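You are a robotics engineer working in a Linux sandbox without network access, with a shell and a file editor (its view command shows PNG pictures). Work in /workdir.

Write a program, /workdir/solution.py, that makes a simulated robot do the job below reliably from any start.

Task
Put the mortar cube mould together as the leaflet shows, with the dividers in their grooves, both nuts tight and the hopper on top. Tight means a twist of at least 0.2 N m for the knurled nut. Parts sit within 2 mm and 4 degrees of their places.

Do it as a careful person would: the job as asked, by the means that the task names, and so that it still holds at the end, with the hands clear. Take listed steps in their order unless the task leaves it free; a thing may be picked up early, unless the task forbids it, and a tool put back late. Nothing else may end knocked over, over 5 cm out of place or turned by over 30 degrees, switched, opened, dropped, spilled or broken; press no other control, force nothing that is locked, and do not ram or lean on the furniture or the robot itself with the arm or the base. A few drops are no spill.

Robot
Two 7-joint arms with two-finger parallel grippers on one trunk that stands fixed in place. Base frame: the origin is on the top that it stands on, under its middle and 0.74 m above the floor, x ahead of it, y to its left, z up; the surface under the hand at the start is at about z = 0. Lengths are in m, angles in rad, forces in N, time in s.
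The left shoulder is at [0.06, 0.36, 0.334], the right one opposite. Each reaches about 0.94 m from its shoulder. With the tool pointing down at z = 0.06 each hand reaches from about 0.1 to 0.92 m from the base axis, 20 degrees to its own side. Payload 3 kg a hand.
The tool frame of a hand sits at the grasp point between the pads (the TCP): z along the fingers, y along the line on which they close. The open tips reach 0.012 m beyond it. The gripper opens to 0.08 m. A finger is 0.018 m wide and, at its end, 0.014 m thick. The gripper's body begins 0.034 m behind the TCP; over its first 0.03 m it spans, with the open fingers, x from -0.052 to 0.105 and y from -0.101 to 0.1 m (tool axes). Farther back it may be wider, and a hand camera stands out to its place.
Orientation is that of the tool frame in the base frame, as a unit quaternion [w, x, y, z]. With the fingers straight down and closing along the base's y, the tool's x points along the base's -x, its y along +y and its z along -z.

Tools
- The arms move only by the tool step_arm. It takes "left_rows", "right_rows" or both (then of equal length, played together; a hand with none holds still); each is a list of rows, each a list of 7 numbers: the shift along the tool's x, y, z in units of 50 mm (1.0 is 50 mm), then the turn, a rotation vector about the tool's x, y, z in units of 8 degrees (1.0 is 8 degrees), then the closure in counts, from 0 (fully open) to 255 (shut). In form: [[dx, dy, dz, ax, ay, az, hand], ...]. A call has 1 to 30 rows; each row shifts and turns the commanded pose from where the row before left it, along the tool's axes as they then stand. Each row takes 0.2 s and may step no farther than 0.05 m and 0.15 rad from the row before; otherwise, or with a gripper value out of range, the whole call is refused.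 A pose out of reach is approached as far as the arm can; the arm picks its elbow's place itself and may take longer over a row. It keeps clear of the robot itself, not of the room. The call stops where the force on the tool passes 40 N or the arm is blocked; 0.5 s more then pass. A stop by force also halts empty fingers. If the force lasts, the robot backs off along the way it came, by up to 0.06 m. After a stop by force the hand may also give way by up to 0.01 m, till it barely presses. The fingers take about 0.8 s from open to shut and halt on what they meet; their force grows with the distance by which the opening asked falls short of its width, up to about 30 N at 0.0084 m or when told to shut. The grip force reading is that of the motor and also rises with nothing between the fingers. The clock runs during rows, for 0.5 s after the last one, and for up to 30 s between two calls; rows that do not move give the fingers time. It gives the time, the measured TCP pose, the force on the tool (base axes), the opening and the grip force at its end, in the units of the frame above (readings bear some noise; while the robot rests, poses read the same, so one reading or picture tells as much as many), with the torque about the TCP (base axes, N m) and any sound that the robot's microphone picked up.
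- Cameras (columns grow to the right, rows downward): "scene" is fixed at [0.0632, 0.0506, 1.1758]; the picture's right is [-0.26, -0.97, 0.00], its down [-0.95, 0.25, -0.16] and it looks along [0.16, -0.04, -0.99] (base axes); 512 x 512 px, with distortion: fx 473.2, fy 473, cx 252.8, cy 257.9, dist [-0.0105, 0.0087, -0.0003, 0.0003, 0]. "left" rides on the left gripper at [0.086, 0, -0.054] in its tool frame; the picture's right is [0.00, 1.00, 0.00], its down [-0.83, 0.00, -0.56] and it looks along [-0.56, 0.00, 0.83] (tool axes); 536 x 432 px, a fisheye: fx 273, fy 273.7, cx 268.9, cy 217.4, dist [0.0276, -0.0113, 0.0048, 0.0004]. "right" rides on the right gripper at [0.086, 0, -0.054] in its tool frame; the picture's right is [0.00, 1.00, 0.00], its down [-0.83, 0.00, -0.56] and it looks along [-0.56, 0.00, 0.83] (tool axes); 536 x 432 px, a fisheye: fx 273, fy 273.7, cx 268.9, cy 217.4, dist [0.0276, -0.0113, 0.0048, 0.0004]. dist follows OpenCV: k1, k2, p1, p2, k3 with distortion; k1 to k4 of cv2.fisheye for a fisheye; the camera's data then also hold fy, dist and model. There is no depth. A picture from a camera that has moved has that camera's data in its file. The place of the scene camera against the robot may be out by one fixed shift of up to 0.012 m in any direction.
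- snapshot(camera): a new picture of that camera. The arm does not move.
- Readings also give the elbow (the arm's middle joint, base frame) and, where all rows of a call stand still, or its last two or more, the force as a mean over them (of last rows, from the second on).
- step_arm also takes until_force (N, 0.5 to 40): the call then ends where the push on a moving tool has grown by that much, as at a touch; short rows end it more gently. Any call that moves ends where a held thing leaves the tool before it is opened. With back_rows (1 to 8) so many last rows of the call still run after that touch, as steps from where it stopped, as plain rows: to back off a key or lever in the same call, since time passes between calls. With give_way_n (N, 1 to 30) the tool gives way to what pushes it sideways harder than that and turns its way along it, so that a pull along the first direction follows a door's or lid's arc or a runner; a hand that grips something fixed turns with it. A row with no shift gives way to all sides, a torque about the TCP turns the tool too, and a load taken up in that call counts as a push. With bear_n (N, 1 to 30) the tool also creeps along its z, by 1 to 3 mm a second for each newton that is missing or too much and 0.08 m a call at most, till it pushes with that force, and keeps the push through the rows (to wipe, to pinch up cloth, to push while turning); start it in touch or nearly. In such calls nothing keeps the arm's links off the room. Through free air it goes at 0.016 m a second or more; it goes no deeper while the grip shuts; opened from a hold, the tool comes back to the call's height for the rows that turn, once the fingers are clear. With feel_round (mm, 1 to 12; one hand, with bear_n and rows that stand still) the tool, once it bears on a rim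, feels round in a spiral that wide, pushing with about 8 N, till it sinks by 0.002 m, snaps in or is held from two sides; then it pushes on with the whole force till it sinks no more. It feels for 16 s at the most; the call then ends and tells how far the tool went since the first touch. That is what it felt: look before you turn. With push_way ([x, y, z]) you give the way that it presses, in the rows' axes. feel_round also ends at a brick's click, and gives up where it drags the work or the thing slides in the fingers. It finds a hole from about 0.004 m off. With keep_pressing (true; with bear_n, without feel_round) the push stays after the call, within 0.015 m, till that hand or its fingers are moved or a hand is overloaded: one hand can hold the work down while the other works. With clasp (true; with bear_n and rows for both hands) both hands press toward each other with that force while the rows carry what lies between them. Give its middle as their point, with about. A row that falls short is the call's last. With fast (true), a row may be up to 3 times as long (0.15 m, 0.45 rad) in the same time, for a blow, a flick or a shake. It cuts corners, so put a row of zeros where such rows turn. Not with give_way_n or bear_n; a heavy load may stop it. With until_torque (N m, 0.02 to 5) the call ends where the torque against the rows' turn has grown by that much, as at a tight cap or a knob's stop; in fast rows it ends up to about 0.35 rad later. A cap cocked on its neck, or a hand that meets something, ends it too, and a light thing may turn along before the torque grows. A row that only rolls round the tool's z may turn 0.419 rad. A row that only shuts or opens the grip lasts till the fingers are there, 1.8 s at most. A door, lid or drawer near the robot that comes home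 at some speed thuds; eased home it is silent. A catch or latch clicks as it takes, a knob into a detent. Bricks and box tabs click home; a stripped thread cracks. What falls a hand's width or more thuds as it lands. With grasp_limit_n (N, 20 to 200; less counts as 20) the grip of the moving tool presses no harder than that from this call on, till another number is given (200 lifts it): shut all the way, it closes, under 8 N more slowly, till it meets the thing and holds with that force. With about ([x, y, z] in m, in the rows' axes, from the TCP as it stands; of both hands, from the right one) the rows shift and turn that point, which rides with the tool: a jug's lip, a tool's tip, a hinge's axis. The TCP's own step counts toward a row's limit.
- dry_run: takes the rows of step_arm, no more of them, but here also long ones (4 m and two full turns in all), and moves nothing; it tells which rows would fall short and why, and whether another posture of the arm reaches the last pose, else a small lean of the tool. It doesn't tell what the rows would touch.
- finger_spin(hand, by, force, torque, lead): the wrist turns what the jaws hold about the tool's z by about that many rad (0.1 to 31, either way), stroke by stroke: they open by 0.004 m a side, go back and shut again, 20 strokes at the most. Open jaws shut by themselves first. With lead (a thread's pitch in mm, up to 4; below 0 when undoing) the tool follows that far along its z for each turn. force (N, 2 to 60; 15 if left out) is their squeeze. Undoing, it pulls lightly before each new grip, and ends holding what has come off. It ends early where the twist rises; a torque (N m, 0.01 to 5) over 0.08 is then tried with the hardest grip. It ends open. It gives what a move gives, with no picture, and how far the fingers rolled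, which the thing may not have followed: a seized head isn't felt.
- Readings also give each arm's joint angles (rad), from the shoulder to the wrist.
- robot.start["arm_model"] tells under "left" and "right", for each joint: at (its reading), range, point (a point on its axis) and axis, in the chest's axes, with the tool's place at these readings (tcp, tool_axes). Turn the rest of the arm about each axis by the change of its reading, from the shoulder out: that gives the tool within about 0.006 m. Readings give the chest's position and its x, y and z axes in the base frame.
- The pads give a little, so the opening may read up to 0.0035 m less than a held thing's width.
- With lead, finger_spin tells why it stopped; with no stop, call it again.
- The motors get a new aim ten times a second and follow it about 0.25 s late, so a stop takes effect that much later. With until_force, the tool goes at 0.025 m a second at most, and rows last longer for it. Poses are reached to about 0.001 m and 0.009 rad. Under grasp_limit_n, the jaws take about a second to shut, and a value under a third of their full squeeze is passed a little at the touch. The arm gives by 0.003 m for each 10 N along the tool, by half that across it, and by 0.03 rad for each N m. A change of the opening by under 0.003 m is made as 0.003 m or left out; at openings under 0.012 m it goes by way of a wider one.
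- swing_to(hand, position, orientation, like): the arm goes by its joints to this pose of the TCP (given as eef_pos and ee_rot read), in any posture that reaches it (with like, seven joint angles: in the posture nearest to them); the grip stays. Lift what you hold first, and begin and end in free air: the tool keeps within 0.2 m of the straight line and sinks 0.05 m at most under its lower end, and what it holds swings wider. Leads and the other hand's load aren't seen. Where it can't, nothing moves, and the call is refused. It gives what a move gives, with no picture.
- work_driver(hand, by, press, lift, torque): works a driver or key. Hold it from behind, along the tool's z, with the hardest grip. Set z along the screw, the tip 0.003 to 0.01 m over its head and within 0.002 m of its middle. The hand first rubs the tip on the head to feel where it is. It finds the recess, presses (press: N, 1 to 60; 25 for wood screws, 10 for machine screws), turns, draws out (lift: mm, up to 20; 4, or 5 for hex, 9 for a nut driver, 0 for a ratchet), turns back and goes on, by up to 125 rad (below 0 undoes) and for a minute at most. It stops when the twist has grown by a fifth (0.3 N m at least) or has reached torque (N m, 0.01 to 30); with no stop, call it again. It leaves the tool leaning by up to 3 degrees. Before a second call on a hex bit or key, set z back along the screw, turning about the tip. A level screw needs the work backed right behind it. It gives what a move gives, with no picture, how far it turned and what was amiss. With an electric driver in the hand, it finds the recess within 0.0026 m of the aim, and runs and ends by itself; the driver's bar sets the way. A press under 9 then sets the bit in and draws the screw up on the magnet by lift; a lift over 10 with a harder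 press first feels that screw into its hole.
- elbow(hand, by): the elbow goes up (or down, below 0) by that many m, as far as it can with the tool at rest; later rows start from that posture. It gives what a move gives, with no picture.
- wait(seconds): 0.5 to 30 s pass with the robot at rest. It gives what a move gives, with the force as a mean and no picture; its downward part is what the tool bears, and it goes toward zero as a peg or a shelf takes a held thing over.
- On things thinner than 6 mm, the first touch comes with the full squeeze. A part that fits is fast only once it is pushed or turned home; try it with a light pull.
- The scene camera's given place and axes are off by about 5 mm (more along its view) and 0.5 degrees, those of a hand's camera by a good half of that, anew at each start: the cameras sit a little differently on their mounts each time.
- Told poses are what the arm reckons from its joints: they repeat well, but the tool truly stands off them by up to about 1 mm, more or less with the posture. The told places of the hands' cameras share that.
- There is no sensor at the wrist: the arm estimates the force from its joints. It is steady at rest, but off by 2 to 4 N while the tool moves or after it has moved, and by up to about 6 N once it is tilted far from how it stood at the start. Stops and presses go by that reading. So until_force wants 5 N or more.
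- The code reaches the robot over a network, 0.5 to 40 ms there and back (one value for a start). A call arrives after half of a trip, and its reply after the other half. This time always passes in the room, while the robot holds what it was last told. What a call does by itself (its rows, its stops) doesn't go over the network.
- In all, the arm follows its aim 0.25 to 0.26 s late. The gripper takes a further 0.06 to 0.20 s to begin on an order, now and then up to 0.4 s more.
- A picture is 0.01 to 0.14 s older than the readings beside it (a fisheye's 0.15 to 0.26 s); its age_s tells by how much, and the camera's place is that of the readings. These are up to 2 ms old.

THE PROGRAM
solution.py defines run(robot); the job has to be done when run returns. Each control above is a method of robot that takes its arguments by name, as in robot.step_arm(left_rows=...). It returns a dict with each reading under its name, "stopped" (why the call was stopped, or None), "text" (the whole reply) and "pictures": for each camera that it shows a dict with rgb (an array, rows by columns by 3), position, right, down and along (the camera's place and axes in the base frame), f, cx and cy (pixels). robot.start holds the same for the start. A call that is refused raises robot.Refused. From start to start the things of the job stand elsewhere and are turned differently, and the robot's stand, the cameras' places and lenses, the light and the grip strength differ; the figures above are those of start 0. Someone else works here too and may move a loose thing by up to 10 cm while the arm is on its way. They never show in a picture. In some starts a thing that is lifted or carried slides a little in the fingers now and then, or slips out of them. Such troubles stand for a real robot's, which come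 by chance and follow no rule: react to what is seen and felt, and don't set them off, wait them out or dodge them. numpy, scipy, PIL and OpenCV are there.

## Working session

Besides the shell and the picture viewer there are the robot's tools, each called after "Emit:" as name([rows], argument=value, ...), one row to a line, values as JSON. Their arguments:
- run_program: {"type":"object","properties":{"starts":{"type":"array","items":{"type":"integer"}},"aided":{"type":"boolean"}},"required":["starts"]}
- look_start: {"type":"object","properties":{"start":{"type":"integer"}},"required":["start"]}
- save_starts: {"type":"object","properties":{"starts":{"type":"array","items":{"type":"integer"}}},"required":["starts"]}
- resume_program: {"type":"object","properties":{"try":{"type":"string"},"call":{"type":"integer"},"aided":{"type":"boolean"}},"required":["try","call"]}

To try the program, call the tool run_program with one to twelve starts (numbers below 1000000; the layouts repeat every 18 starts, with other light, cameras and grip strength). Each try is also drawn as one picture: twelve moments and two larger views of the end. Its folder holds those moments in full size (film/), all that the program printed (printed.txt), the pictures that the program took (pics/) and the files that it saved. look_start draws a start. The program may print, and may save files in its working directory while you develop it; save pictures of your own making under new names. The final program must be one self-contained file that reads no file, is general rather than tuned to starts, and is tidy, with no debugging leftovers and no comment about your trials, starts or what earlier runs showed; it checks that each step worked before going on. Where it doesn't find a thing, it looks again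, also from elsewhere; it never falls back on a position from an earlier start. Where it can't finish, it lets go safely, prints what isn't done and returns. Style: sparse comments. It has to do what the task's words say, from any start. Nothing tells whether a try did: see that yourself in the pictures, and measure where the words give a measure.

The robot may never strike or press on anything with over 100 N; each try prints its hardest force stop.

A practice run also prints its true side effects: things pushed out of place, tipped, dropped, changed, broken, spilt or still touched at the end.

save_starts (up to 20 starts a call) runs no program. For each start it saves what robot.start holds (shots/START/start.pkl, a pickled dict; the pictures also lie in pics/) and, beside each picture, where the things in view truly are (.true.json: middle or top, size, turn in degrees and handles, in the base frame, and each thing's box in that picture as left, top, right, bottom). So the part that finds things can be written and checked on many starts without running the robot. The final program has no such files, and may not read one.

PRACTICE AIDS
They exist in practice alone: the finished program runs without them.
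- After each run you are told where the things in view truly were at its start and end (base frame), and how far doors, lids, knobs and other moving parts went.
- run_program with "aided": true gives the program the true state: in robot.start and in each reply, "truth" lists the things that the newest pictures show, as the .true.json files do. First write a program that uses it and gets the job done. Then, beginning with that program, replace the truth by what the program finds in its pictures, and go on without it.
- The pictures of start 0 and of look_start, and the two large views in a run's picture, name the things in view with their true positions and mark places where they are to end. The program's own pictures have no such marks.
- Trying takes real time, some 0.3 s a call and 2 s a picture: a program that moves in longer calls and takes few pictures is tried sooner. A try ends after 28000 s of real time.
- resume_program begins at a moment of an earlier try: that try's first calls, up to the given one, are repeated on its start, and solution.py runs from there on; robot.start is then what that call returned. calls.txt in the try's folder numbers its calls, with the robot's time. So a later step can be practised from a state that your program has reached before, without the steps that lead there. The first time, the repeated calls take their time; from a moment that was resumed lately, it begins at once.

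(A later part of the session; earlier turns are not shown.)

```bash
cd /workdir && cat src/c_view.py
```

```text
# ---------------------------------------------------------------- pictures and edge fitting

class Thing:
    """A shape at a pose: in the base frame, or in the tool frame of the hand that holds it."""

    def __init__(self, kind, pose, shape=None):
        self.kind, self.pose = kind, pose
        self.shape = shape or SHAPES[kind]
        self.hand = None
        self.seat = None
        self.astray = False

    @property
    def xy(self):
        return self.pose[:2, 3]

    def step(self, v):
        """Shifts it and turns it about its own origin, along the axes in which its pose is given."""
        self.pose = frame(self.pose[:3, 3] + v[:3], rot(v[3:]) @ self.pose[:3, :3])


def finger_boxes(opening, margin=0.0):
    fingers = Shape()
    for s in (1, -1):
        for x, y0, y1, z0, z1 in FINGER:
            inner = opening / MM / 2 + y0 - (margin if y0 else 0)
            fingers.box((-x - margin, x + margin), (s * inner, s * (opening / MM / 2 + y1 + margin)),
                        (z0, z1 + margin))
    return fingers.boxes


def hand_boxes(opening):
    return np.concatenate([finger_boxes(opening), HAND])


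class View:
    """A picture, its camera and what of the robot is in the way."""

    def __init__(self, picture, trim, bench, tool, opening, balls):
        self.rgb = np.asarray(picture["rgb"]).astype(np.float32)
        self.smooth = cv2.GaussianBlur(np.sqrt(self.rgb + 8) * 20, (0, 0), 0.6)
        self.focal = np.array([picture["f"], picture.get("fy", picture["f"])])
        self.centre = np.array([picture["cx"], picture["cy"]])
        self.dist = np.array(picture.get("dist", np.zeros(5)), float)
        self.fisheye = picture.get("model") == "fisheye"
        u, _, vt = np.linalg.svd(np.array([picture["right"], picture["down"], picture["along"]]).T)
        self.told = frame(picture["position"], u @ vt)
        self.trim, self.bench, self.tool, self.opening = trim, bench, tool, opening
        self.free = self._free_pixels(balls)

    @property
    def pose(self):
        return self.told @ self.trim

    @property
    def eye(self):
        return self.pose[:3, 3]

    def _free_pixels(self, balls):
        h, w = self.rgb.shape[:2]
        free = np.zeros((h, w), np.uint8)
        free[3:-3, 3:-3] = 1
        if self.fisheye:
            v, u = np.mgrid[:h, :w]
            free[np.hypot(u - w / 2, v - h / 2) > 0.535 * w] = 0
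        if balls is not None:
            sight = apply(inv(self.pose), balls[:, :3])
            reach = np.linalg.norm(sight, axis=1)
            for uv, z, d, r in zip(self.project(balls[:, :3]), sight[:, 2], reach, balls[:, 3]):
                if z > 0.15 * d and d > r and np.abs(uv).max() < 3000:
                    size = self.focal[0] * np.arcsin(r / d) * (1.12 if self.fisheye else (d / z) ** 2)
                    cv2.circle(free, (int(uv[0]), int(uv[1])), int(size), 0, -1)
        return free

    def project(self, P):
        C = apply(inv(self.pose), P)
        k = self.dist
        if self.fisheye:
            r = np.hypot(C[..., 0], C[..., 1]) + 1e-12
            a = np.minimum(np.arctan2(r, C[..., 2]), 1.6)
            b = a * a
            xy = C[..., :2] * (a * (1 + b * (k[0] + b * (k[1] + b * (k[2] + b * k[3])))) / r)[..., None]
        else:
            xy = C[..., :2] / np.maximum(C[..., 2:], 1e-3)
            b = np.minimum((xy * xy).sum(-1, keepdims=True), 1.5)
            xy = xy * (1 + b * (k[0] + b * k[1]))
        return xy * self.focal + self.centre

    def shows(self, P, uv=None):
        """Which points fall on the picture with no part of the robot before them."""
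        uv = self.project(P) if uv is None else uv
        h, w = self.free.shape
        u, v = np.clip(uv[:, 0], 0, w - 1).astype(int), np.clip(uv[:, 1], 0, h - 1).astype(int)
        ok = self.free[v, u] > 0
        if self.tool is not None and ok.any():
            boxes = np.concatenate([finger_boxes(self.opening, 1.5), PALM])
            ok[ok] = ~hidden_by(boxes, self.tool, self.eye, P[ok], 0)
        return ok

    def sample(self, uv, image=None):
        image = self.smooth if image is None else image
        return cv2.remap(image, uv.astype(np.float32), None, cv2.INTER_CUBIC, borderMode=cv2.BORDER_REPLICATE)

    def place(self, thing):
        return self.tool @ thing.pose if thing.hand else thing.pose


EDGE_FLOOR = 2.0


class Edges:
    """The edges of a thing that a view should show, and the picture's steps across them."""

    STEP = 0.5

    def __init__(self, view, thing, others=(), reach=4.0, crowd=2.5):
        self.view, self.thing = view, thing
        T, shape = view.place(thing), thing.shape
        local = shape.outline_from(apply(inv(T), view.eye))
        P = apply(T, local)
        uv = view.project(P)
        keep = np.flatnonzero(view.shows(P, uv))
        for other in [thing] + [o for o in others if o is not thing]:
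            if len(keep) and len(other.shape.boxes) and (view.tool is not None or not other.hand):
                shrink = 0.25 * MM if other is thing else 0.1 * MM
                keep = keep[~hidden_by(other.shape.boxes, view.place(other), view.eye, P[keep], shrink)]
        along = (view.project(P[keep] + shape.tangents[keep] @ T[:3, :3].T * 1e-4) - uv[keep]) * 1e4
        length = np.linalg.norm(along, axis=1) * shape.spacing * MM
        along = unit(along)
        normal = along[:, ::-1] * (1, -1)
        good = length > 0.25
        if len(keep) > 1 and crowd:
            i, j = cKDTree(uv[keep]).query_pairs(crowd + min(np.median(length), 6) / 2, output_type="ndarray").T
            gap = uv[keep][j] - uv[keep][i]
            ids = shape.edge_ids[keep]
            across = np.abs((gap * normal[i]).sum(1))
            close = (ids[i] != ids[j]) & (np.abs((along[i] * along[j]).sum(1)) > 0.9) & (across < crowd) & (across > 0.7)
            good[i[close]] = good[j[close]] = False
        self.index = keep[good]
        self.local, self.uv, self.normal = local[self.index], uv[self.index], normal[good]
        self.length = np.minimum(length[good], 4.0)
        self.offsets = np.arange(-reach - 1, reach + 1.01, self.STEP)
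        self.strength = np.zeros((len(self.index), len(self.offsets)))
        if len(self.index):
            across = self.uv[:, None] + self.offsets[None, :, None] * self.normal[:, None]
            colour = sum(view.sample(across + s * along[good][:, None]) for s in (-1.2, 0, 1.2)) / 3
            slope = np.gradient(colour, self.STEP, axis=1)
            grey = slope.mean(2, keepdims=True)
            self.strength = np.sqrt(grey[..., 0] ** 2 + 3 * ((slope - grey) ** 2).mean(2))

    def __len__(self):
        return len(self.index)

    def jacobian(self):
        """Shift of each point across its edge, per step of the thing and of the camera."""
        view, T = self.view, self.view.place(self.thing)
        P = apply(T, self.local)
        grad = np.stack([((view.project(P + e * 1e-5) - self.uv) * self.normal).sum(1) for e in np.eye(3)], 1) * 1e5
        R = self.thing.pose[:3, :3]
        own, cam = grad @ T[:3, :3] @ R.T, grad @ view.pose[:3, :3]
        return (np.c_[own, np.cross(self.local @ R.T, own)],
                -np.c_[cam, np.cross(apply(inv(view.pose), P), cam)])

    def peaks(self, count=3):
        s = self.strength
        a, b, c = s[:, :-2], s[:, 1:-1], s[:, 2:]
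        height = np.where((b > a) & (b >= c) & (b > EDGE_FLOOR), b, 0)
        best = np.argsort(-height, axis=1)[:, :count]
        at = self.offsets[1:-1] + self.STEP * 0.5 * (a - c) / np.minimum(a - 2 * b + c, -1e-6)
        return np.take_along_axis(at, best, 1), np.take_along_axis(height, best, 1)

    def found(self):
        at, height = self.peaks()
        return ((np.abs(at) < 1) & (height > 1.3 * EDGE_FLOOR)).any(1)


def support(views, thing, others=()):
    """The share of a thing's edges that the views show in place, and their length in pixels.

    The edges that fix it along each of its own axes count apart, and the worst share is given."""
    edges = [e for e in (Edges(view, thing, others, 2.5) for view in views) if len(e)]
    if not edges:
        return 0.0, 0.0
    length, found = np.concatenate([e.length for e in edges]), np.concatenate([e.found() for e in edges])
    pull = np.abs(unit(np.concatenate([e.jacobian()[0][:, :3] for e in edges]) @ thing.pose[:3, :3]))
    weight = length[:, None] * pull ** 2
    return ((found @ weight + 8 * np.average(found, weights=length)) / (weight.sum(0) + 8)).min(), length.sum()


def search(views, thing, others, steps, reach):
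    """Moves a thing by the one of the steps (six numbers each) that lays it on most edges."""
    score = np.zeros(len(steps))
    for view in views:
        e = Edges(view, thing, others, reach)
        if not len(e):
            continue
        rows = np.arange(len(e))[::max(1, len(e) // 250)]
        s = e.strength[rows]
        s = s / (s + 6)
        s = s - cv2.blur(s, (13, 1))
        s = cv2.blur(s, (3, 1))
        s[:, [0, -1]] = 0
        at = (steps @ e.jacobian()[0][rows].T - e.offsets[0]) / e.STEP
        at = np.clip(np.rint(at), 0, len(e.offsets) - 1).astype(int)
        score += s[np.arange(len(rows)), at] @ e.length[rows] * len(e) / len(rows)
    size = np.linalg.norm(steps / (np.abs(steps).max(0) + 1e-9), axis=1)
    thing.step(steps[np.argmax(score * (1 - 0.03 * size ** 2) - 1e-6 * size)])


def grid(*axes):
    """All steps within (range, pitch) on each of six axes; None keeps an axis still."""
    lines = [np.arange(-round(a[0] / a[1]), round(a[0] / a[1]) + 1) * a[1] if a else [0.0] for a in axes]
    return np.stack(np.meshgrid(*lines, indexing="ij"), -1).reshape(-1, 6)


def fit(views, free, others=(), trim_sigma=None, widths=(2.5, 1.5, 1.0)):
    """Lays the edges of things on the pictures' edges; free lists (thing, six standard deviations).

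    With trim_sigma, the mount of the views' camera is fitted as well. Returns the covariance."""
    sigma = np.concatenate([s for _, s in free] + [np.zeros(6) if trim_sigma is None else trim_sigma])
    prior = 1 / np.maximum(sigma, 1e-9) ** 2
    scene = list(others) + [t for t, _ in free if t not in others]
    moved = np.zeros(len(sigma))
    H = np.diag(prior)
    for width in widths:
        rows = []
        for view, (k, (thing, _)) in itertools.product(views, enumerate(free)):
            e = Edges(view, thing, scene, 1.5 * width + 1)
            if len(e):
                J = np.zeros((len(e), len(sigma)))
                J[:, 6 * k:6 * k + 6], J[:, -6:] = e.jacobian()
                rows.append((J, *e.peaks(), e.length / 6))
        if not rows:
            break
        J, at, height, length = (np.concatenate(part) for part in zip(*rows))
        step = np.zeros(len(sigma))
        for scale in width * np.array([1, 1, 0.8, 0.8, 0.6, 0.6, 0.6]):
            miss = at - (J @ step)[:, None]
            weight = height / (height + 6) / (1 + (miss / scale) ** 2) ** 2
            pick = np.arange(len(J)), np.argmax(weight, axis=1)
            w = weight[pick] * length
            H = J.T @ (J * w[:, None]) + np.diag(prior)
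            step = np.linalg.solve(H, J.T @ (w * at[pick]) - prior * moved)
        moved += step
        for k, (thing, _) in enumerate(free):
            thing.step(step[6 * k:6 * k + 6])
        if trim_sigma is not None:
            views[0].trim[:] = views[0].trim @ nudge(step[-6:])
    return np.linalg.inv(H)
```

```bash
cd /workdir && cat src/c_viewfind.py
```

```text
# ---------------------------------------------------------------- finding things by colour and outline

def ramp(x, zero, one):
    return np.clip((x - zero) / (one - zero), 0, 1)


def shade(name, colour):
    """How well colours fit a material; they come as logarithms against the bench's colour."""
    light, red, yellow = colour.mean(-1), colour[..., 0] - colour[..., 1], colour[..., 1] - colour[..., 2]
    blue = ramp(-red - yellow, 0.3, 0.6)
    return {"red": ramp(red - 0.5 * np.maximum(yellow, 0), 0.15, 0.4),
            "blue": blue,
            "brass": ramp(yellow, 0.15, 0.35) * ramp(light, -0.7, 0.1),
            "wood": ramp(yellow, 0.06, 0.18),
            "steel": ramp(-red - yellow, 0.05, 0.16) * (1 - blue) * ramp(light, -0.9, -0.5),
            "white": ramp(light, 0.15, 0.5) * ramp(yellow + red, 0.15, 0.0) * (1 - blue)}[name]


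# Seen from above: material, height, half sizes of the patch and of its hole, width of the band round it (mm).
LOOKS = {"leaflet": ("white", 8, (12, 208), None, 24), "base": ("steel", 15, (119, 74), None, 12),
         "hopper": ("blue", 14, (83, 65), (64, 43), 12), "rack": ("wood", 18, (30, 78), None, 12),
         "middle wall": ("white", 40, (109, 7), None, 10), "side wall": ("white", 40, (109, 7), None, 10),
         "clamp bar": ("red", 18, (68, 10), None, 10), "nut": ("brass", 17, (11, 11), None, 12),
         "divider": ("brass", 46, (22, 4), None, 9)}
CELL = 3 * MM


def behind_sheet(leaflet, eye, P):
    back = inv(leaflet.pose @ pitched(-SHEET_LEAN))
    e, p = apply(back, eye), apply(back, P)
    hit = e + (p - e) * (e[2] / np.maximum(e[2] - p[:, 2], 1e-6))[:, None]
    return (p[:, 2] < 0) & (np.abs(hit[:, 1]) < SHEET[0] * MM / 2) & (hit[:, 0] > 0) & (hit[:, 0] < SHEET[1] * MM)


def overhead(views, xs, ys, z, leaflet=None):
    """The colours on a level grid, each from the views that look most steeply at it; and where they are known."""
    P = np.stack(np.broadcast_arrays(xs[None], ys[:, None], z), -1).reshape(-1, 3)
    colour, weight = np.zeros((len(P), 3)), np.zeros(len(P))
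    for view in views:
        steep = unit(view.eye - P)[:, 2]
        i = np.flatnonzero(steep > 0.55)
        if leaflet:
            i = i[~behind_sheet(leaflet, view.eye, P[i])]
        uv = view.project(P[i])
        ok = view.shows(P[i], uv)
        i, uv = i[ok], np.rint(uv[ok]).astype(int)
        w = steep[i] ** 16 / view.eye[2] ** 2
        colour[i] += w[:, None] * np.log((view.rgb[uv[:, 1], uv[:, 0]] + 4) / (view.bench + 4))
        weight[i] += w
    shape = len(ys), len(xs)
    return (colour / (weight[:, None] + 1e-12)).reshape(*shape, 3), (weight > 0).reshape(shape)


def summit(a, b, c):
    return 0.5 * (a - c) / np.minimum(a - 2 * b + c, -1e-6)


def square(xy, reach):
    return [(v - reach, v + reach) for v in xy]


def patches(views, look, area, leaflet=None, count=12, turns=(0, np.pi / 2)):
    """Places (score, x, y, yaw) within the area where a patch stands out from the band round it."""
    material, height, half, hole, band = look
    size = int((np.hypot(*half) + band) * MM / CELL) + 2
    (x0, x1), (y0, y1) = area
    xs, ys = np.arange(x0 - size * CELL, x1 + size * CELL, CELL), np.arange(y0 - size * CELL, y1 + size * CELL, CELL)
    colour, known = overhead(views, xs, ys, height * MM, leaflet)
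    value, known = (shade(material, colour) * known).astype(np.float32), known.astype(np.float32)
    if look is LOOKS["leaflet"]:
        value = cv2.morphologyEx(value, cv2.MORPH_CLOSE, np.ones((9, 45), np.uint8).T)
    u, v = np.meshgrid(*[np.arange(-size, size + 1) * CELL / MM] * 2)
    best, best_yaw = np.zeros(value.shape), np.zeros(value.shape)
    n = int(turns[1] * max(half) / 7)
    for yaw in turns[0] + np.arange(-n, n + 1) * turns[1] / (n + 0.5):
        a, b = u * np.cos(yaw) + v * np.sin(yaw), v * np.cos(yaw) - u * np.sin(yaw)
        out = np.maximum(np.abs(a) - half[0], np.abs(b) - half[1])
        if hole:
            out = np.maximum(out, -np.maximum(np.abs(a) - hole[0], np.abs(b) - hole[1]))
        inside, around = ramp(out, 1.5, -1.5) * (out > -20), ramp(out, 0, 3) * (out < band)
        if look is LOOKS["leaflet"]:
            around = around * (a < half[0])
        elif half[0] > 4 * half[1]:
            around = around * np.where(np.abs(b) < half[1], 3, 1)
        inside, around = inside / inside.sum(), around / around.sum()
        score = cv2.filter2D(value, -1, (inside - around).astype(np.float32), borderType=cv2.BORDER_CONSTANT)
        best_yaw[score > best] = yaw
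        best = np.maximum(best, score)
    peak = (best >= cv2.dilate(best, np.ones((9, 9)))) & (best > 0.15)
    rows, columns = np.array(np.nonzero(peak[size:-size, size:-size])) + size
    order = np.argsort(-best[rows, columns])[:count]
    return [(best[i, j], xs[j] + CELL * summit(*best[i, j - 1:j + 2]), ys[i] + CELL * summit(*best[i - 1:i + 2, j]),
             best_yaw[i, j]) for i, j in zip(rows[order], columns[order])]


def bench_colour(views):
    x, y = np.meshgrid(np.arange(0.1, 0.45, 0.01), np.arange(-0.45, 0.5, 0.01))
    P = np.c_[x.ravel(), y.ravel(), np.zeros(x.size)]
    seen = [view.project(P)[view.shows(P)].astype(int) for view in views]
    return np.median(np.concatenate([view.rgb[uv[:, 1], uv[:, 0]] for view, uv in zip(views, seen)]), 0)


KIT = {"leaflet": 1, "base": 1, "hopper": 1, "rack": 2, "middle wall": 3, "clamp bar": 2, "nut": 2, "divider": 8}
BENCH = ((-0.14, 0.8), (-0.8, 0.92))
ON_BENCH = np.array([6 * MM, 6 * MM, 0, 0, 0, 4 * DEG])
TRIM = np.array([3 * MM, 3 * MM, 5 * MM] + [0.3 * DEG] * 3)


def steepest(views, thing, count):
    """The views that show a thing best."""
    def worth(view):
        sight = view.eye - thing.pose[:3, 3]
        corners = apply(thing.pose, thing.shape.points[::len(thing.shape.points) // 20 + 1])
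        return view.shows(corners).mean() * unit(sight)[2] ** 3 / np.linalg.norm(sight)
    return [v for w, v in sorted(((worth(v), v) for v in views), key=lambda pair: -pair[0])[:count] if w > 0]


def lay_on(views, thing, others, span=8 * MM, turn=4 * DEG):
    """Finds the exact place of a thing that stands level and is known roughly."""
    if not views:
        return
    size = np.abs(thing.shape.bounds()).max()
    pixel = min(np.linalg.norm(v.eye - thing.pose[:3, 3]) / v.focal[0] for v in views)
    turn = 0 if thing.kind == "nut" and tilt_of(thing.pose) < 0.5 else turn
    while span > 1.5 * pixel:
        pitch = max(0.7 * pixel, span / 8)
        steps = grid((span, pitch), (span, pitch), None, None, None, (turn, max(pitch / size, turn / 8)) if turn else None)
        search(views, thing, others, steps, min(40, (span + turn * size) / pixel + 3))
        span, turn = span / 3, turn / 3
    fit(views, [(thing, ON_BENCH * (1, 1, 1, 1, 1, turn > 0))], others)


def rough_trim(views, things, leaflet):
    """Corrects a camera's mount so that its views agree on where the patches of colour are."""
    rows = []
    for (k, thing), view in itertools.product(enumerate(things), views):
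        look = LOOKS[thing.kind]
        outline = apply(thing.pose, [(x * MM, y * MM, 0.02) for x, y in rectangle(*look[2])])
        if unit(view.eye - outline)[:, 2].min() > 0.7 and view.shows(outline).all():
            for score, x, y, _ in patches([view], look, square(thing.xy, 0.015), leaflet, 1, (yaw_of(thing.pose), 0.08)):
                if score > 0.5:
                    rows.append((k, view.told, unit(apply(inv(view.pose), (x, y, look[1] * MM))), look[1] * MM))
    if len(rows) < 8:
        return
    index, told, sight, height = (np.array(column) for column in zip(*rows))

    def misses(v):
        cameras = told @ nudge(v * TRIM)
        way = np.einsum("nij,nj->ni", cameras[:, :3, :3], sight)
        xy = cameras[:, :2, 3] + way[:, :2] * ((height - cameras[:, 2, 3]) / way[:, 2])[:, None]
        same = index[:, None] == index
        return np.r_[(xy - same @ xy / same.sum(1)[:, None]).ravel() / (1.5 * MM), v]

    views[0].trim[:] = nudge(least_squares(misses, np.zeros(6), loss="soft_l1").x * TRIM)


def tell_wall(views, wall):
    """How plainly the +y and the -y face of a wall show grooves."""
    depth = np.zeros(2)
    for (side, y), view in itertools.product(enumerate((5.3, -5.3)), views):
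        for sign, places in ((1, GROOVES), (-1, (-86, -48, 0, 48, 86))):
            P = apply(view.place(wall), np.array([(x, v, WALL_HEIGHT) for x in places for v in (y, 0)]) * MM)
            grey = view.sample(view.project(P)[None])[0].mean(1)
            seen = view.shows(P).reshape(-1, 2).all(1)
            if seen.any():
                depth[side] += sign * np.mean((grey[1::2] - grey[::2])[seen]) / len(views)
    return depth


def label_contrast(views, base, others):
    """How much the middle of the base's -y face outshines its flanks, as a weighted sum over the views."""
    x = np.arange(-70, 71, 2.0)
    P = apply(base, np.array([(u, -75, z) for z in (6, 8, 10) for u in x]) * MM)
    middle, flanks = np.tile(np.abs(x) < 33, 3), np.tile(np.abs(x) > 41, 3)
    total = 0.0
    for view in views:
        sight = view.eye - P.mean(0)
        weight = -unit(sight) @ base[:3, 1] / np.linalg.norm(sight)
        seen = view.shows(P)
        for other in others:
            seen &= ~hidden_by(other.shape.boxes, other.pose, view.eye, P)
        if weight > 0.8 and seen.mean() > 0.8:
            grey = view.sample(view.project(P)[None])[0].mean(1)
            total += weight ** 2 * (np.log(grey[middle & seen].mean() / grey[flanks & seen].mean()) - 0.05)
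    return total


def overlap(a, b):
    if {a.kind, b.kind} == {"divider", "rack"}:
        return False
    other = Obstacles()
    other.add(b.shape.extent() * (1, 1, 10), levelled(b.pose, 0), 0)
    return other.to_boxes(a.shape.extent() * (1, 1, 10), levelled(a.pose, 0)[None])[0] < -3 * MM


def spot(kind, views, area, things, count):
    """Up to count things of a kind that stand in the area, apart from the things known."""
    leaflet = next((t for t in things if t.kind == "leaflet"), None)
    slots = [t.pose @ frame((0, y * MM, RACK_FLOOR * MM)) for t in things if t.kind == "rack" for y in RACK_SLOTS]
    found, robot = [], Obstacles()
    for boxes, y in ((MAST[:2], 0), (PEDESTAL, 0.36), (PEDESTAL, -0.36)):
        robot.add(boxes, flat(0.06 * (y != 0), y), 0)
    for score, x, y, yaw in patches(views, LOOKS[kind], area, leaflet, 3 * count + 6,
                                    (0, 0.7 if kind == "leaflet" else np.pi / 2)):
        thing = Thing(kind, flat(x, y, 0, yaw))
        if kind == "leaflet":
            thing.pose = thing.pose @ frame((-0.012, 0, 0))
        if kind == "divider":
            thing.pose = next((T for T in slots if np.linalg.norm(T[:2, 3] - (x, y)) < 0.014), thing.pose)
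        free = robot.to_boxes(thing.shape.extent(), thing.pose[None])[0] > -0.012
        if score > 0.45 and free and len(found) < count and not any(overlap(thing, t) for t in things + found if t is not leaflet):
            found.append(thing)
    return found


IN_HAND = np.array([2 * MM, 0.6 * MM, 2 * MM, 0.3 * DEG, 0.4 * DEG, 0.3 * DEG])


def feel(view, thing, others):
    """Finds how a held thing lies in the fingers, where it may have slid or swung; returns the support."""
    sigma = IN_HAND * (1, 1, 1, 6 if thing.kind == "hopper" else 1, 1, 1)
    size = np.abs(thing.shape.bounds()).max()
    known, best = thing.pose, (-1, None, 0)
    for swing, slide in [(None, 0), (0, 0), (0, 7), *itertools.product((2, -2, 6, -6, 11, -11, 17, -17, 24, -24), (2, 9))]:
        thing.pose = frame((0, 0, slide * MM)) @ pitched((swing or 0) * DEG) @ known
        if swing is not None:
            turn = (3 * DEG, max(0.4 * DEG, 0.3 * MM / size)) if swing else None
            search([view], thing, others, grid((4 * MM, 0.3 * MM), None, (4.5 * MM, 0.3 * MM), None, turn, None), 26)
        fit([view], [(thing, sigma)], others, widths=(2.5, 1.5, 1))
        share = support([view], thing, others)[0]
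        score = share - (0 if swing is None else 0.1 + 0.15 * (swing != 0))
        best = max(best, (score, thing.pose, share), key=lambda trial: trial[0])
        if best[0] > 0.72 or (swing, slide) == (0, 7) and best[0] > 0.55:
            break
    thing.pose = best[1]
    return best[2]
```

```bash
cd /workdir && cat src/d_arm.py src/e_robot.py
```

```text
# ---------------------------------------------------------------- arm kinematics and clearance

UPPER_ARM = np.array([0.0825, 0, 0.316])
FOREARM = np.array([-0.0825, 0, 0.384])
WRIST = np.array([-0.088, 0, 0.207])
# Balls round the links of the right arm, stretched upright: link, place from its joint, radius.
LINK_BALLS = np.array([
    (0, 0.003, 0.006, -0.283, 0.078), (0, -0.085, 0, -0.275, 0.075), (0, 0.005, 0.005, -0.22, 0.073),
    (1, 0, 0, -0.17, 0.058), (1, 0, 0, -0.12, 0.058), (1, 0, -0.03, -0.06, 0.056), (1, -0.008, -0.075, -0.006, 0.06),
    (2, 0, 0, 0, 0.06), (2, -0.006, 0.07, 0.008, 0.059), (2, 0, 0.03, 0.06, 0.058), (2, 0, 0, 0.12, 0.058),
    (3, 0, 0, 0.18, 0.058), (3, 0.01, 0.01, 0.24, 0.058), (3, 0.08, 0.055, 0.316, 0.057),
    (4, 0, -0.055, 0, 0.057), (4, 0, 0, 0, 0.057), (4, -0.07, -0.01, 0.07, 0.06),
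    (5, 0, 0, -0.24, 0.058), (5, 0, 0.04, -0.18, 0.052), (5, 0, 0.08, -0.13, 0.04), (5, 0, 0.086, -0.07, 0.038),
    (5, 0, 0.072, 0, 0.058),
    (6, 0, 0, 0, 0.052), (6, -0.088, -0.003, -0.035, 0.048), (6, -0.088, 0, 0.02, 0.048), (6, -0.088, 0, 0.07, 0.048),
    (7, 0, -0.07, -0.06, 0.042), (7, 0, 0, -0.065, 0.052), (7, 0, 0.07, -0.06, 0.042), (7, 0.085, 0, -0.055, 0.03),
    (7, 0, -0.06, -0.12, 0.03), (7, 0, -0.04, -0.01, 0.025), (7, 0, 0.04, -0.01, 0.025)])
LINK = LINK_BALLS[:, 0].astype(int)


def turns(axis, a):
    c, s = np.cos(a), np.sin(a)
    R = np.zeros(np.shape(a) + (3, 3))
    i, j = (axis + 1) % 3, (axis + 2) % 3
    R[..., axis, axis], R[..., i, i], R[..., j, j], R[..., j, i], R[..., i, j] = 1, c, c, s, -s
    return R


class Chain:
    """Kinematics of one arm; the left one is the mirror image of the right."""

    def __init__(self, model, chest):
        self.shoulder = np.array(model["point"][0]) + chest
        self.mirror = np.array([1, -1 if self.shoulder[1] > 0 else 1, 1])
        self.low, self.high = np.array(model["range"]).T

    def links(self, q):
        """Origins (n, 8, 3) and axes (n, 8, 3, 3) of the pedestal and the links; the last is the tool."""
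        q = np.atleast_2d(q)
        R = [np.broadcast_to(np.eye(3), (len(q), 3, 3))]
        for k in range(7):
            R.append(R[-1] @ turns(1 if k % 2 else 2, q[:, k]))
        elbow = R[3] @ UPPER_ARM
        wrist = elbow + R[4] @ FOREARM
        origins = np.stack([0 * elbow] * 4 + [elbow, wrist, wrist, wrist + R[6] @ WRIST], 1)
        return origins * self.mirror + self.shoulder, np.stack(R, 1) * np.outer(self.mirror, self.mirror)

    def tools(self, q):
        p, R = self.links(q)
        T = np.tile(np.eye(4), (len(p), 1, 1))
        T[:, :3, 3], T[:, :3, :3] = p[:, 7], R[:, 7]
        return T

    def balls(self, q):
        p, R = self.links(q)
        centres = p[:, LINK] + np.einsum("nkij,kj->nki", R[:, LINK], LINK_BALLS[:, 1:4] * self.mirror)
        return np.concatenate([centres, np.broadcast_to(LINK_BALLS[:, 4:], centres.shape[:2] + (1,))], 2)

    def slack(self, q):
        return np.minimum(q - self.low, self.high - q)

    def postures(self, T):
        """Postures that reach a tool pose, spread over the arm's freedom."""
        q7 = np.tile(np.arange(self.low[6], self.high[6], 0.03), 2)
        R6 = (T[:3, :3] * np.outer(self.mirror, self.mirror)) @ turns(2, -q7)
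        wrist = (T[:3, 3] - self.shoulder) * self.mirror - R6 @ WRIST
        a, b = np.linalg.norm(UPPER_ARM), np.linalg.norm(FOREARM)
        with np.errstate(invalid="ignore"):
            q4 = (np.arccos(((wrist ** 2).sum(1) - a * a - b * b) / (2 * a * b))
                  + np.arcsin(UPPER_ARM[0] / a) - np.arcsin(FOREARM[0] / b))
            v4 = turns(1, -q4) @ UPPER_ARM + FOREARM
            v6 = np.einsum("nji,nj->ni", R6, wrist)
            q5 = np.arcsin(-v6[:, 1] / v4[:, 0])
        q5[len(q5) // 2:] = wrap(np.pi - q5[len(q5) // 2:])
        q6 = wrap(np.arctan2(v4[:, 0] * np.cos(q5), v4[:, 2]) - np.arctan2(v6[:, 0], v6[:, 2]) - 1.3) + 1.3
        R3 = R6 @ turns(1, -q6) @ turns(2, -q5) @ turns(1, -q4)
        q1, q3 = np.arctan2(R3[:, 1, 2], R3[:, 0, 2]), np.arctan2(R3[:, 2, 1], -R3[:, 2, 0])
        q2 = np.arccos(np.clip(R3[:, 2, 2], -1, 1))
        q = np.r_[np.c_[q1, q2, q3, q4, q5, q6, q7], np.c_[wrap(q1 + np.pi), -q2, wrap(q3 + np.pi), q4, q5, q6, q7]]
        return q[(self.slack(q) > 0.02).all(1)]

    def follow(self, q, T, pull=None):
        """Takes postures to a nearby tool pose by the least motion; also tells which of them arrive."""
        q = np.array(q, float, ndmin=2)
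        for step in range(14):
            p, R = self.links(q)
            axes = np.stack([R[:, k + 1, :, 1 if k % 2 else 2] * (1 if k % 2 else self.mirror[1]) for k in range(7)], 1)
            pivots = np.concatenate([p[:, 1:7], p[:, 7:]], 1)
            J = np.concatenate([np.cross(axes, p[:, 7:] - pivots), 0.3 * axes], 2).transpose(0, 2, 1)
            turn = Rotation.from_matrix(T[:3, :3] @ R[:, 7].transpose(0, 2, 1)).as_rotvec()
            miss = np.c_[T[:3, 3] - p[:, 7], 0.3 * turn]
            size = np.linalg.norm(miss, axis=1)
            if size.max() < 2e-4 and (pull is None or step > 6):
                break
            miss *= np.minimum(1, 0.04 / (size + 1e-9))[:, None]
            drift = 0 * q if pull is None or step > 6 else np.clip(0.5 * (pull - q), -0.25, 0.25)
            miss -= np.einsum("nij,nj->ni", J, drift)
            gain = np.linalg.solve(J @ J.transpose(0, 2, 1) + 1e-5 * np.eye(6), miss[..., None])
            q = np.clip(q + drift + (J.transpose(0, 2, 1) @ gain)[..., 0], self.low, self.high)
        return q, size < 5e-4


class Obstacles:
    """Turned boxes, each with the room that has to be left round it."""

    def __init__(self):
        self.centres, self.axes = np.zeros((0, 3)), np.zeros((0, 3, 3))
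        self.halves, self.margins = np.zeros((0, 3)), np.zeros(0)

    def add(self, boxes, T, margin):
        self.centres = np.r_[self.centres, apply(T, boxes.mean(1))]
        self.axes = np.r_[self.axes, np.tile(T[:3, :3], (len(boxes), 1, 1))]
        self.halves = np.r_[self.halves, (boxes[:, 1] - boxes[:, 0]) / 2]
        self.margins = np.r_[self.margins, np.full(len(boxes), margin)]

    def to_balls(self, balls):
        """The gap left by each row of balls."""
        local = np.einsum("nkmi,mij->nkmj", balls[:, :, None, :3] - self.centres, self.axes, optimize=True)
        gap = np.linalg.norm(np.maximum(np.abs(local) - self.halves, 0), axis=3)
        return (gap - balls[:, :, 3:] - self.margins).min((1, 2), initial=1.0)

    def to_boxes(self, boxes, poses):
        """The gap left by the boxes at each of the poses, by separating axes."""
        R = poses[:, :3, :3]
        mid, half = boxes.mean(1), (boxes[:, 1] - boxes[:, 0]) / 2
        offset = self.centres - (np.einsum("nij,kj->nki", R, mid) + poses[:, None, :3, 3])[:, :, None]
        span = (np.einsum("nij,kj->nki", np.abs(R), half)[:, :, None]
                + np.einsum("mij,mj->mi", np.abs(self.axes), self.halves))
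        n, k, m = np.nonzero((np.abs(offset) - span).max(3) < 0.05)
        t = np.einsum("pi,pij->pj", offset[n, k, m], R[n])
        B = np.einsum("pia,pij->paj", self.axes[m], R[n])
        A = np.broadcast_to(np.eye(3), B.shape)
        L = np.concatenate([A, B, np.cross(A[:, :, None], B[:, None]).reshape(-1, 9, 3)], 1)
        size = np.linalg.norm(L, axis=2)
        gap = (np.abs(np.einsum("pli,pi->pl", L, t)) - np.einsum("pli,pi->pl", np.abs(L), half[k])
               - np.einsum("pla,pa->pl", np.abs(np.einsum("pli,pai->pla", L, B)), self.halves[m]))
        gap = np.where(size > 1e-3, gap / np.maximum(size, 1e-3), -1).max(1, initial=-1) - self.margins[m]
        least = np.full(len(poses), 0.04)
        np.minimum.at(least, n, gap)
        return least


def ball_gaps(a, b):
    return (np.linalg.norm(a[:, :, None, :3] - b[:, None, :, :3], axis=3) - a[:, :, None, 3] - b[:, None, :, 3]).min((1, 2))


def boxes_to_balls(boxes, poses, balls):
    local = np.einsum("nki,nij->nkj", balls[..., :3] - poses[:, None, :3, 3], poses[:, :3, :3])[:, :, None]
    gap = np.linalg.norm(np.maximum(np.maximum(boxes[:, 0] - local, local - boxes[:, 1]), 0), axis=3)
    return (gap - balls[..., 3:]).min((1, 2))


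# ---------------------------------------------------------------- moving an arm

PARK = np.array([-0.6, -0.6, 0, 1.9, 0, 1.84, -0.6])
READY = np.array([0.4, -0.3, 0, 2.3, 0, 1.15, -0.8])
JOINT_WEIGHTS = np.array([1, 1.5, 1, 1.2, 0.6, 0.6, 0.3])
SELF_MARGIN, SWING_MARGIN = 0.023, 0.018
OPEN = 0.08


class Trouble(Exception):
    """A step did not work out."""


class Room:
    """What one arm has to keep clear of."""

    def __init__(self, arm, things, floor=0.0, other_q=None):
        self.arm, self.floor = arm, floor
        other = arm.other
        self.other = other.chain.balls(other.q if other_q is None else other_q)
        self.tall, self.all = Obstacles(), Obstacles()
        leaflet = next((t for t in things if t.kind == "leaflet"), None)
        used = np.array([t.xy for t in things if not t.hand] + [arm.pose[:2, 3]])
        borders = [(side * np.pi / 2, max(0.76, (side * used[:, 1]).max() + 0.2)) for side in (1, -1)]
        if leaflet:
            borders.append((yaw_of(leaflet.pose), leaflet.xy @ leaflet.pose[:2, 0] + 0.2))
        else:
            borders += [(a, max(0.68, (used @ (np.cos(a), np.sin(a))).max() + 0.15)) for a in (0.27, -0.27)]
        for group in (self.tall, self.all):
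            group.add(MAST, np.eye(4), 0.004)
            for yaw, distance in borders:
                group.add(ROOM_WALL, flat(0, 0, 0, yaw) @ frame((distance, 0, 0)), 0.0)
            if leaflet:
                group.add(LEAFLET_SHEET, leaflet.pose @ pitched(-SHEET_LEAN), 0.007)
                group.add(LEAFLET_STAND, leaflet.pose, 0.007)
        for one in (arm, other):
            self.all.add(PEDESTAL, flat(*one.chain.shoulder[:2]), 0.003)
        for thing in things:
            if thing.kind != "leaflet" and not thing.hand:
                self.all.add(thing.shape.bounds(), thing.pose, 0.0015)

    def hand_gap(self, tools, opening):
        boxes = hand_boxes(opening)
        low = lowest(boxes, tools) - self.floor
        return np.minimum(self.all.to_boxes(boxes, tools), low + 0.03 * (low > 0))

    def load_gap(self, tools, load):
        kind, grip = load
        return self.all.to_boxes(SHAPES[kind].bounds(), tools @ grip)

    def arm_gap(self, q, load=None):
        chain = self.arm.chain
        balls, tools = chain.balls(q), chain.tools(q)
        trunk = np.concatenate([balls[:, LINK <= 3], np.repeat(self.other, len(balls), 0)], 1)
        links = balls[:, (LINK >= 3) & (LINK <= 6)]
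        height = (links[..., 2] - links[..., 3]).min(1) - self.floor
        gaps = [self.tall.to_balls(links), height - 0.02,
                ball_gaps(balls[:, (LINK >= 2) & (LINK <= 6)], self.other) - SELF_MARGIN,
                ball_gaps(links[:, -6:], balls[:, LINK <= 2]) - SELF_MARGIN,
                boxes_to_balls(HAND, tools, trunk) - SELF_MARGIN]
        if height.min() < 0.11:
            gaps[0][height < 0.11] = self.all.to_balls(links[height < 0.11]) - 0.004
        if load:
            gaps.append(boxes_to_balls(SHAPES[load[0]].bounds(), tools @ load[1], trunk))
        return np.min(gaps, 0)

    def swing_gap(self, q, opening, load):
        """The least gap of postures on the way: the hand points downward and stays over all that could be moved."""
        tools = self.arm.chain.tools(q)
        gaps = [self.arm_gap(q, load), self.hand_gap(tools, opening), 0.1 * (-0.2 - tools[:, 2, 2]),
                tools[:, 2, 3] - 0.08, 0.5 * self.arm.chain.slack(q).min(1)]
        if load:
            gaps += [self.load_gap(tools, load), lowest(SHAPES[load[0]].bounds(), tools @ load[1]) - 0.05]
        return np.min(gaps, 0)

    def strain(self, q, load=None):
        """How awkward postures are; infinite where they are not allowed."""
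        slack, gap = self.arm.chain.slack(q), self.arm_gap(q, load)
        cost = (8 * (np.maximum(0.3 - slack, 0) ** 2).sum(1) + 0.12 * q[:, 2] ** 2 + 0.25 * q[:, 4] ** 2
                + 3 * np.maximum(1.0 - q[:, 3], 0) ** 2 + 60 * np.maximum(0.018 - gap, 0))
        return np.where((slack.min(1) > 0.03) & (gap > 0), cost, np.inf)

    def posture(self, path, load=None, near=None):
        """The best posture at the last of the tool poses from which straight moves pass all: (cost, posture)."""
        chain = self.arm.chain
        q = chain.postures(path[0])
        if not len(q):
            return np.inf, None
        cost = self.strain(q, load)
        order = np.argsort(cost)[:np.isfinite(cost).sum()]
        order = np.r_[order[:12:2], order[12::max(1, len(order) // 14)]]
        q, cost = q[order], cost[order]
        for A, B in zip(path, path[1:]):
            d, a = apart(A, B)
            n = int(max(d / 0.035, a / 0.15)) + 1
            for k in range(n):
                if len(q):
                    q, ok = chain.follow(q, between(A, B, (k + 1) / n))
                    cost = np.where(ok, np.maximum(cost, self.strain(q, load)), np.inf)
                    q, cost = q[np.isfinite(cost)], cost[np.isfinite(cost)]
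        if not len(q):
            return np.inf, None
        total = cost + (0 if near is None else 0.1 * np.abs(q - near).max(1))
        return cost[np.argmin(total)], q[np.argmin(total)]


class Route:
    """A way by the joints between two postures, grown as two trees; the room left tapers off toward the ends."""

    def __init__(self, room, ends, opening, load):
        self.room, self.chain, self.opening, self.load = room, room.arm.chain, opening, load
        self.ends = np.array(ends)
        self.spots = self.chain.tools(self.ends)[:, :3, 3]
        self.leeway = np.minimum(room.swing_gap(self.ends, opening, load), 0.004) - 0.003

    def farthest(self, a, b):
        q = np.linspace(a, b, int(np.abs(b - a).max() / 0.04) + 2)
        away = (np.linalg.norm(self.chain.tools(q)[:, None, :3, 3] - self.spots, axis=2)
                + 0.03 * np.abs(q[:, None] - self.ends).max(2))
        need = np.minimum(SWING_MARGIN, (self.leeway + 0.1 * away).min(1))
        for k in range(0, len(q), 20):
            tight = np.flatnonzero(self.room.swing_gap(q[k:k + 20], self.opening, self.load) < need[k:k + 20])
            if len(tight):
                return q[max(k + tight[0] - 2, 0)]
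        return b

    def joins(self, a, b):
        return self.farthest(a, b) is b

    def climb(self, q):
        way, T = [q], self.chain.tools(q)[0]
        for z in np.arange(T[2, 3] + 0.06, 0.33, 0.06):
            higher, ok = self.chain.follow(way[-1], frame((*T[:2, 3], z), T[:3, :3]))
            if not (ok[0] and self.joins(way[-1], higher[0])):
                break
            way.append(higher[0])
        return way

    def grow(self, tree, target):
        """A tree is a list of ways from its root; returns the way that now leads nearest to the target."""
        way = tree[np.argmin(np.linalg.norm((np.array([w[-1] for w in tree]) - target) * JOINT_WEIGHTS, axis=1))]
        end = self.farthest(way[-1], target)
        if end is not target and np.abs(end - way[-1]).max() < 0.05:
            return way
        tree += [way + [(way[-1] + end) / 2], way + [end]]
        return tree[-1]

    def shortened(self, way):
        short, i = [way[0]], 0
        while i < len(way) - 1:
            i = next(j for j in range(len(way) - 1, i, -1) if j == i + 1 or self.joins(way[i], way[j]))
            short.append(way[i])
        return short

    def find(self):
        a, b = self.ends
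        if self.joins(a, b):
            return [b]
        climbs = self.climb(a), self.climb(b)
        trees = [[way[:k + 1] for k in range(len(way))] for way in climbs]
        random = np.random.default_rng(0)
        for k in range(900):
            ends = climbs[0][-1], climbs[1][-1]
            centre = (ends[k % 2], a + random.random() * (b - a), (*READY[:6], (a[6] + b[6]) / 2))[k % 3]
            target = np.clip(centre + random.normal(size=7) * random.random() * 0.8, self.chain.low, self.chain.high)
            first = self.grow(trees[k % 2], target if k else ends[1])
            second = self.grow(trees[1 - k % 2], first[-1])
            if second[-1] is first[-1]:
                way = self.shortened((first + second[-2::-1])[::-1 if k % 2 else 1])
                halves = [q for u, v in zip(way, way[1:]) for q in np.linspace(u, v, 4)[:-1]] + [b]
                better = self.shortened(halves[::-1])[::-1]
                return (better if len(better) <= len(way) else way)[1:]
        return None


class Arm:
    """One arm with its gripper and camera."""

    def __init__(self, robot, readings, hand):
        self.robot, self.readings, self.hand = robot, readings, hand
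        self.chain = Chain(robot.start["arm_model"][hand], np.array(robot.start["chest position"]))
        self.other = None
        self.trim, self.bench = np.eye(4), np.full(3, 110.0)
        self.aim = self.pose
        self.closure = self.counts(self.opening)
        self.held = None
        self.mishaps = []

    @property
    def pose(self):
        w, x, y, z = self.readings[self.hand + "_ee_rot"]
        return frame(self.readings[self.hand + "_eef_pos"], Rotation.from_quat([x, y, z, w]).as_matrix())

    @property
    def q(self):
        return np.array(self.readings[self.hand + "_joint angles"])

    @property
    def opening(self):
        return self.readings[self.hand + "_gripper_width"]

    @property
    def force(self):
        return np.array(self.readings[self.hand + "_wrist_force"])

    @property
    def load(self):
        return self.held and (self.held.kind, self.held.pose)

    def misgiving(self, tool):
        """A cost for tool poses like those at which something went wrong."""
        return 4.0 * sum(d < 0.012 and a < 0.12 for d, a in (apart(tool, T) for T in self.mishaps))

    @staticmethod
    def counts(opening):
        return int(np.clip(round(255 * (1 - opening / OPEN)), 0, 255))

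    def call(self, name, **arguments):
        try:
            reply = getattr(self.robot, name)(**arguments)
        except self.robot.Refused as refusal:
            raise Trouble(f"the {self.hand} arm refused: {refusal}") from None
        if "t" in reply:
            self.readings.update(reply)
        return reply

    def rows(self, targets, step, turn=0.14):
        rows, now = [], self.aim
        for target in targets:
            d, a = apart(now, target)
            n, start = int(max(d / step, a / turn)) + 1, now
            for k in range(n):
                after = between(start, target, (k + 1) / n)
                shift = inv(now) @ after
                rows.append([*map(float, shift[:3, 3] / 0.05), *map(float, rotvec(shift) / (8 * DEG)), self.closure])
                now = after
        return rows

    def move(self, *targets, step=0.03, **options):
        """Goes straight through the tool poses; returns why it stopped, or None."""
        rows = self.rows(targets, step)
        for k in range(0, len(rows), 30):
            stopped = self.call("step_arm", **{self.hand + "_rows": rows[k:k + 30]}, **options)["stopped"]
            if stopped:
                self.aim = self.pose
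                return stopped
        d, a = apart(self.pose, targets[-1])
        self.aim = targets[-1] if d < 0.005 and a < 0.04 else self.pose
        return None

    def can_move(self, *targets):
        reply = self.call("dry_run", **{self.hand + "_rows": self.rows(targets, 0.03)[:30]})
        return "short" not in reply["text"]

    def grip(self, opening):
        if self.counts(opening) != self.closure:
            self.closure = self.counts(opening)
            self.call("step_arm", **{self.hand + "_rows": [[0, 0, 0, 0, 0, 0, self.closure]]})

    def swing(self, q):
        """Goes by the joints, in pieces that keep the tool close to the path that was checked."""
        start = self.q
        n = int(np.abs((q - start)[:6]).max() / 1.3) + 1
        for k in range(n):
            like = start + (q - start) * (k + 1) / n
            T = self.chain.tools(like)[0]
            x, y, z, w = Rotation.from_matrix(T[:3, :3]).as_quat()
            reply = self.call("swing_to", hand=self.hand, position=T[:3, 3].tolist(),
                              orientation=[float(v) for v in (w, x, y, z)], like=like.tolist())
            self.aim = self.pose if reply["stopped"] else T
            if reply["stopped"]:
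                raise Trouble(f"the {self.hand} arm was stopped: {reply['stopped']}")

    def travel(self, q, room):
        if np.abs(q - self.q).max() < 0.02:
            return
        way = Route(room, (self.q, q), self.opening, self.load).find()
        if way is None:
            raise Trouble(f"no free way for the {self.hand} arm")
        for posture in way:
            self.swing(posture)

    def look(self):
        self.call("wait", seconds=0.5)
        picture = self.call("snapshot", camera=self.hand)["pictures"][self.hand]
        balls = np.r_[self.chain.balls(self.q)[0, LINK <= 4], self.other.chain.balls(self.other.q)[0]]
        balls[:, 3] += 0.006
        return View(picture, self.trim, self.bench, self.pose, self.opening, balls)
```

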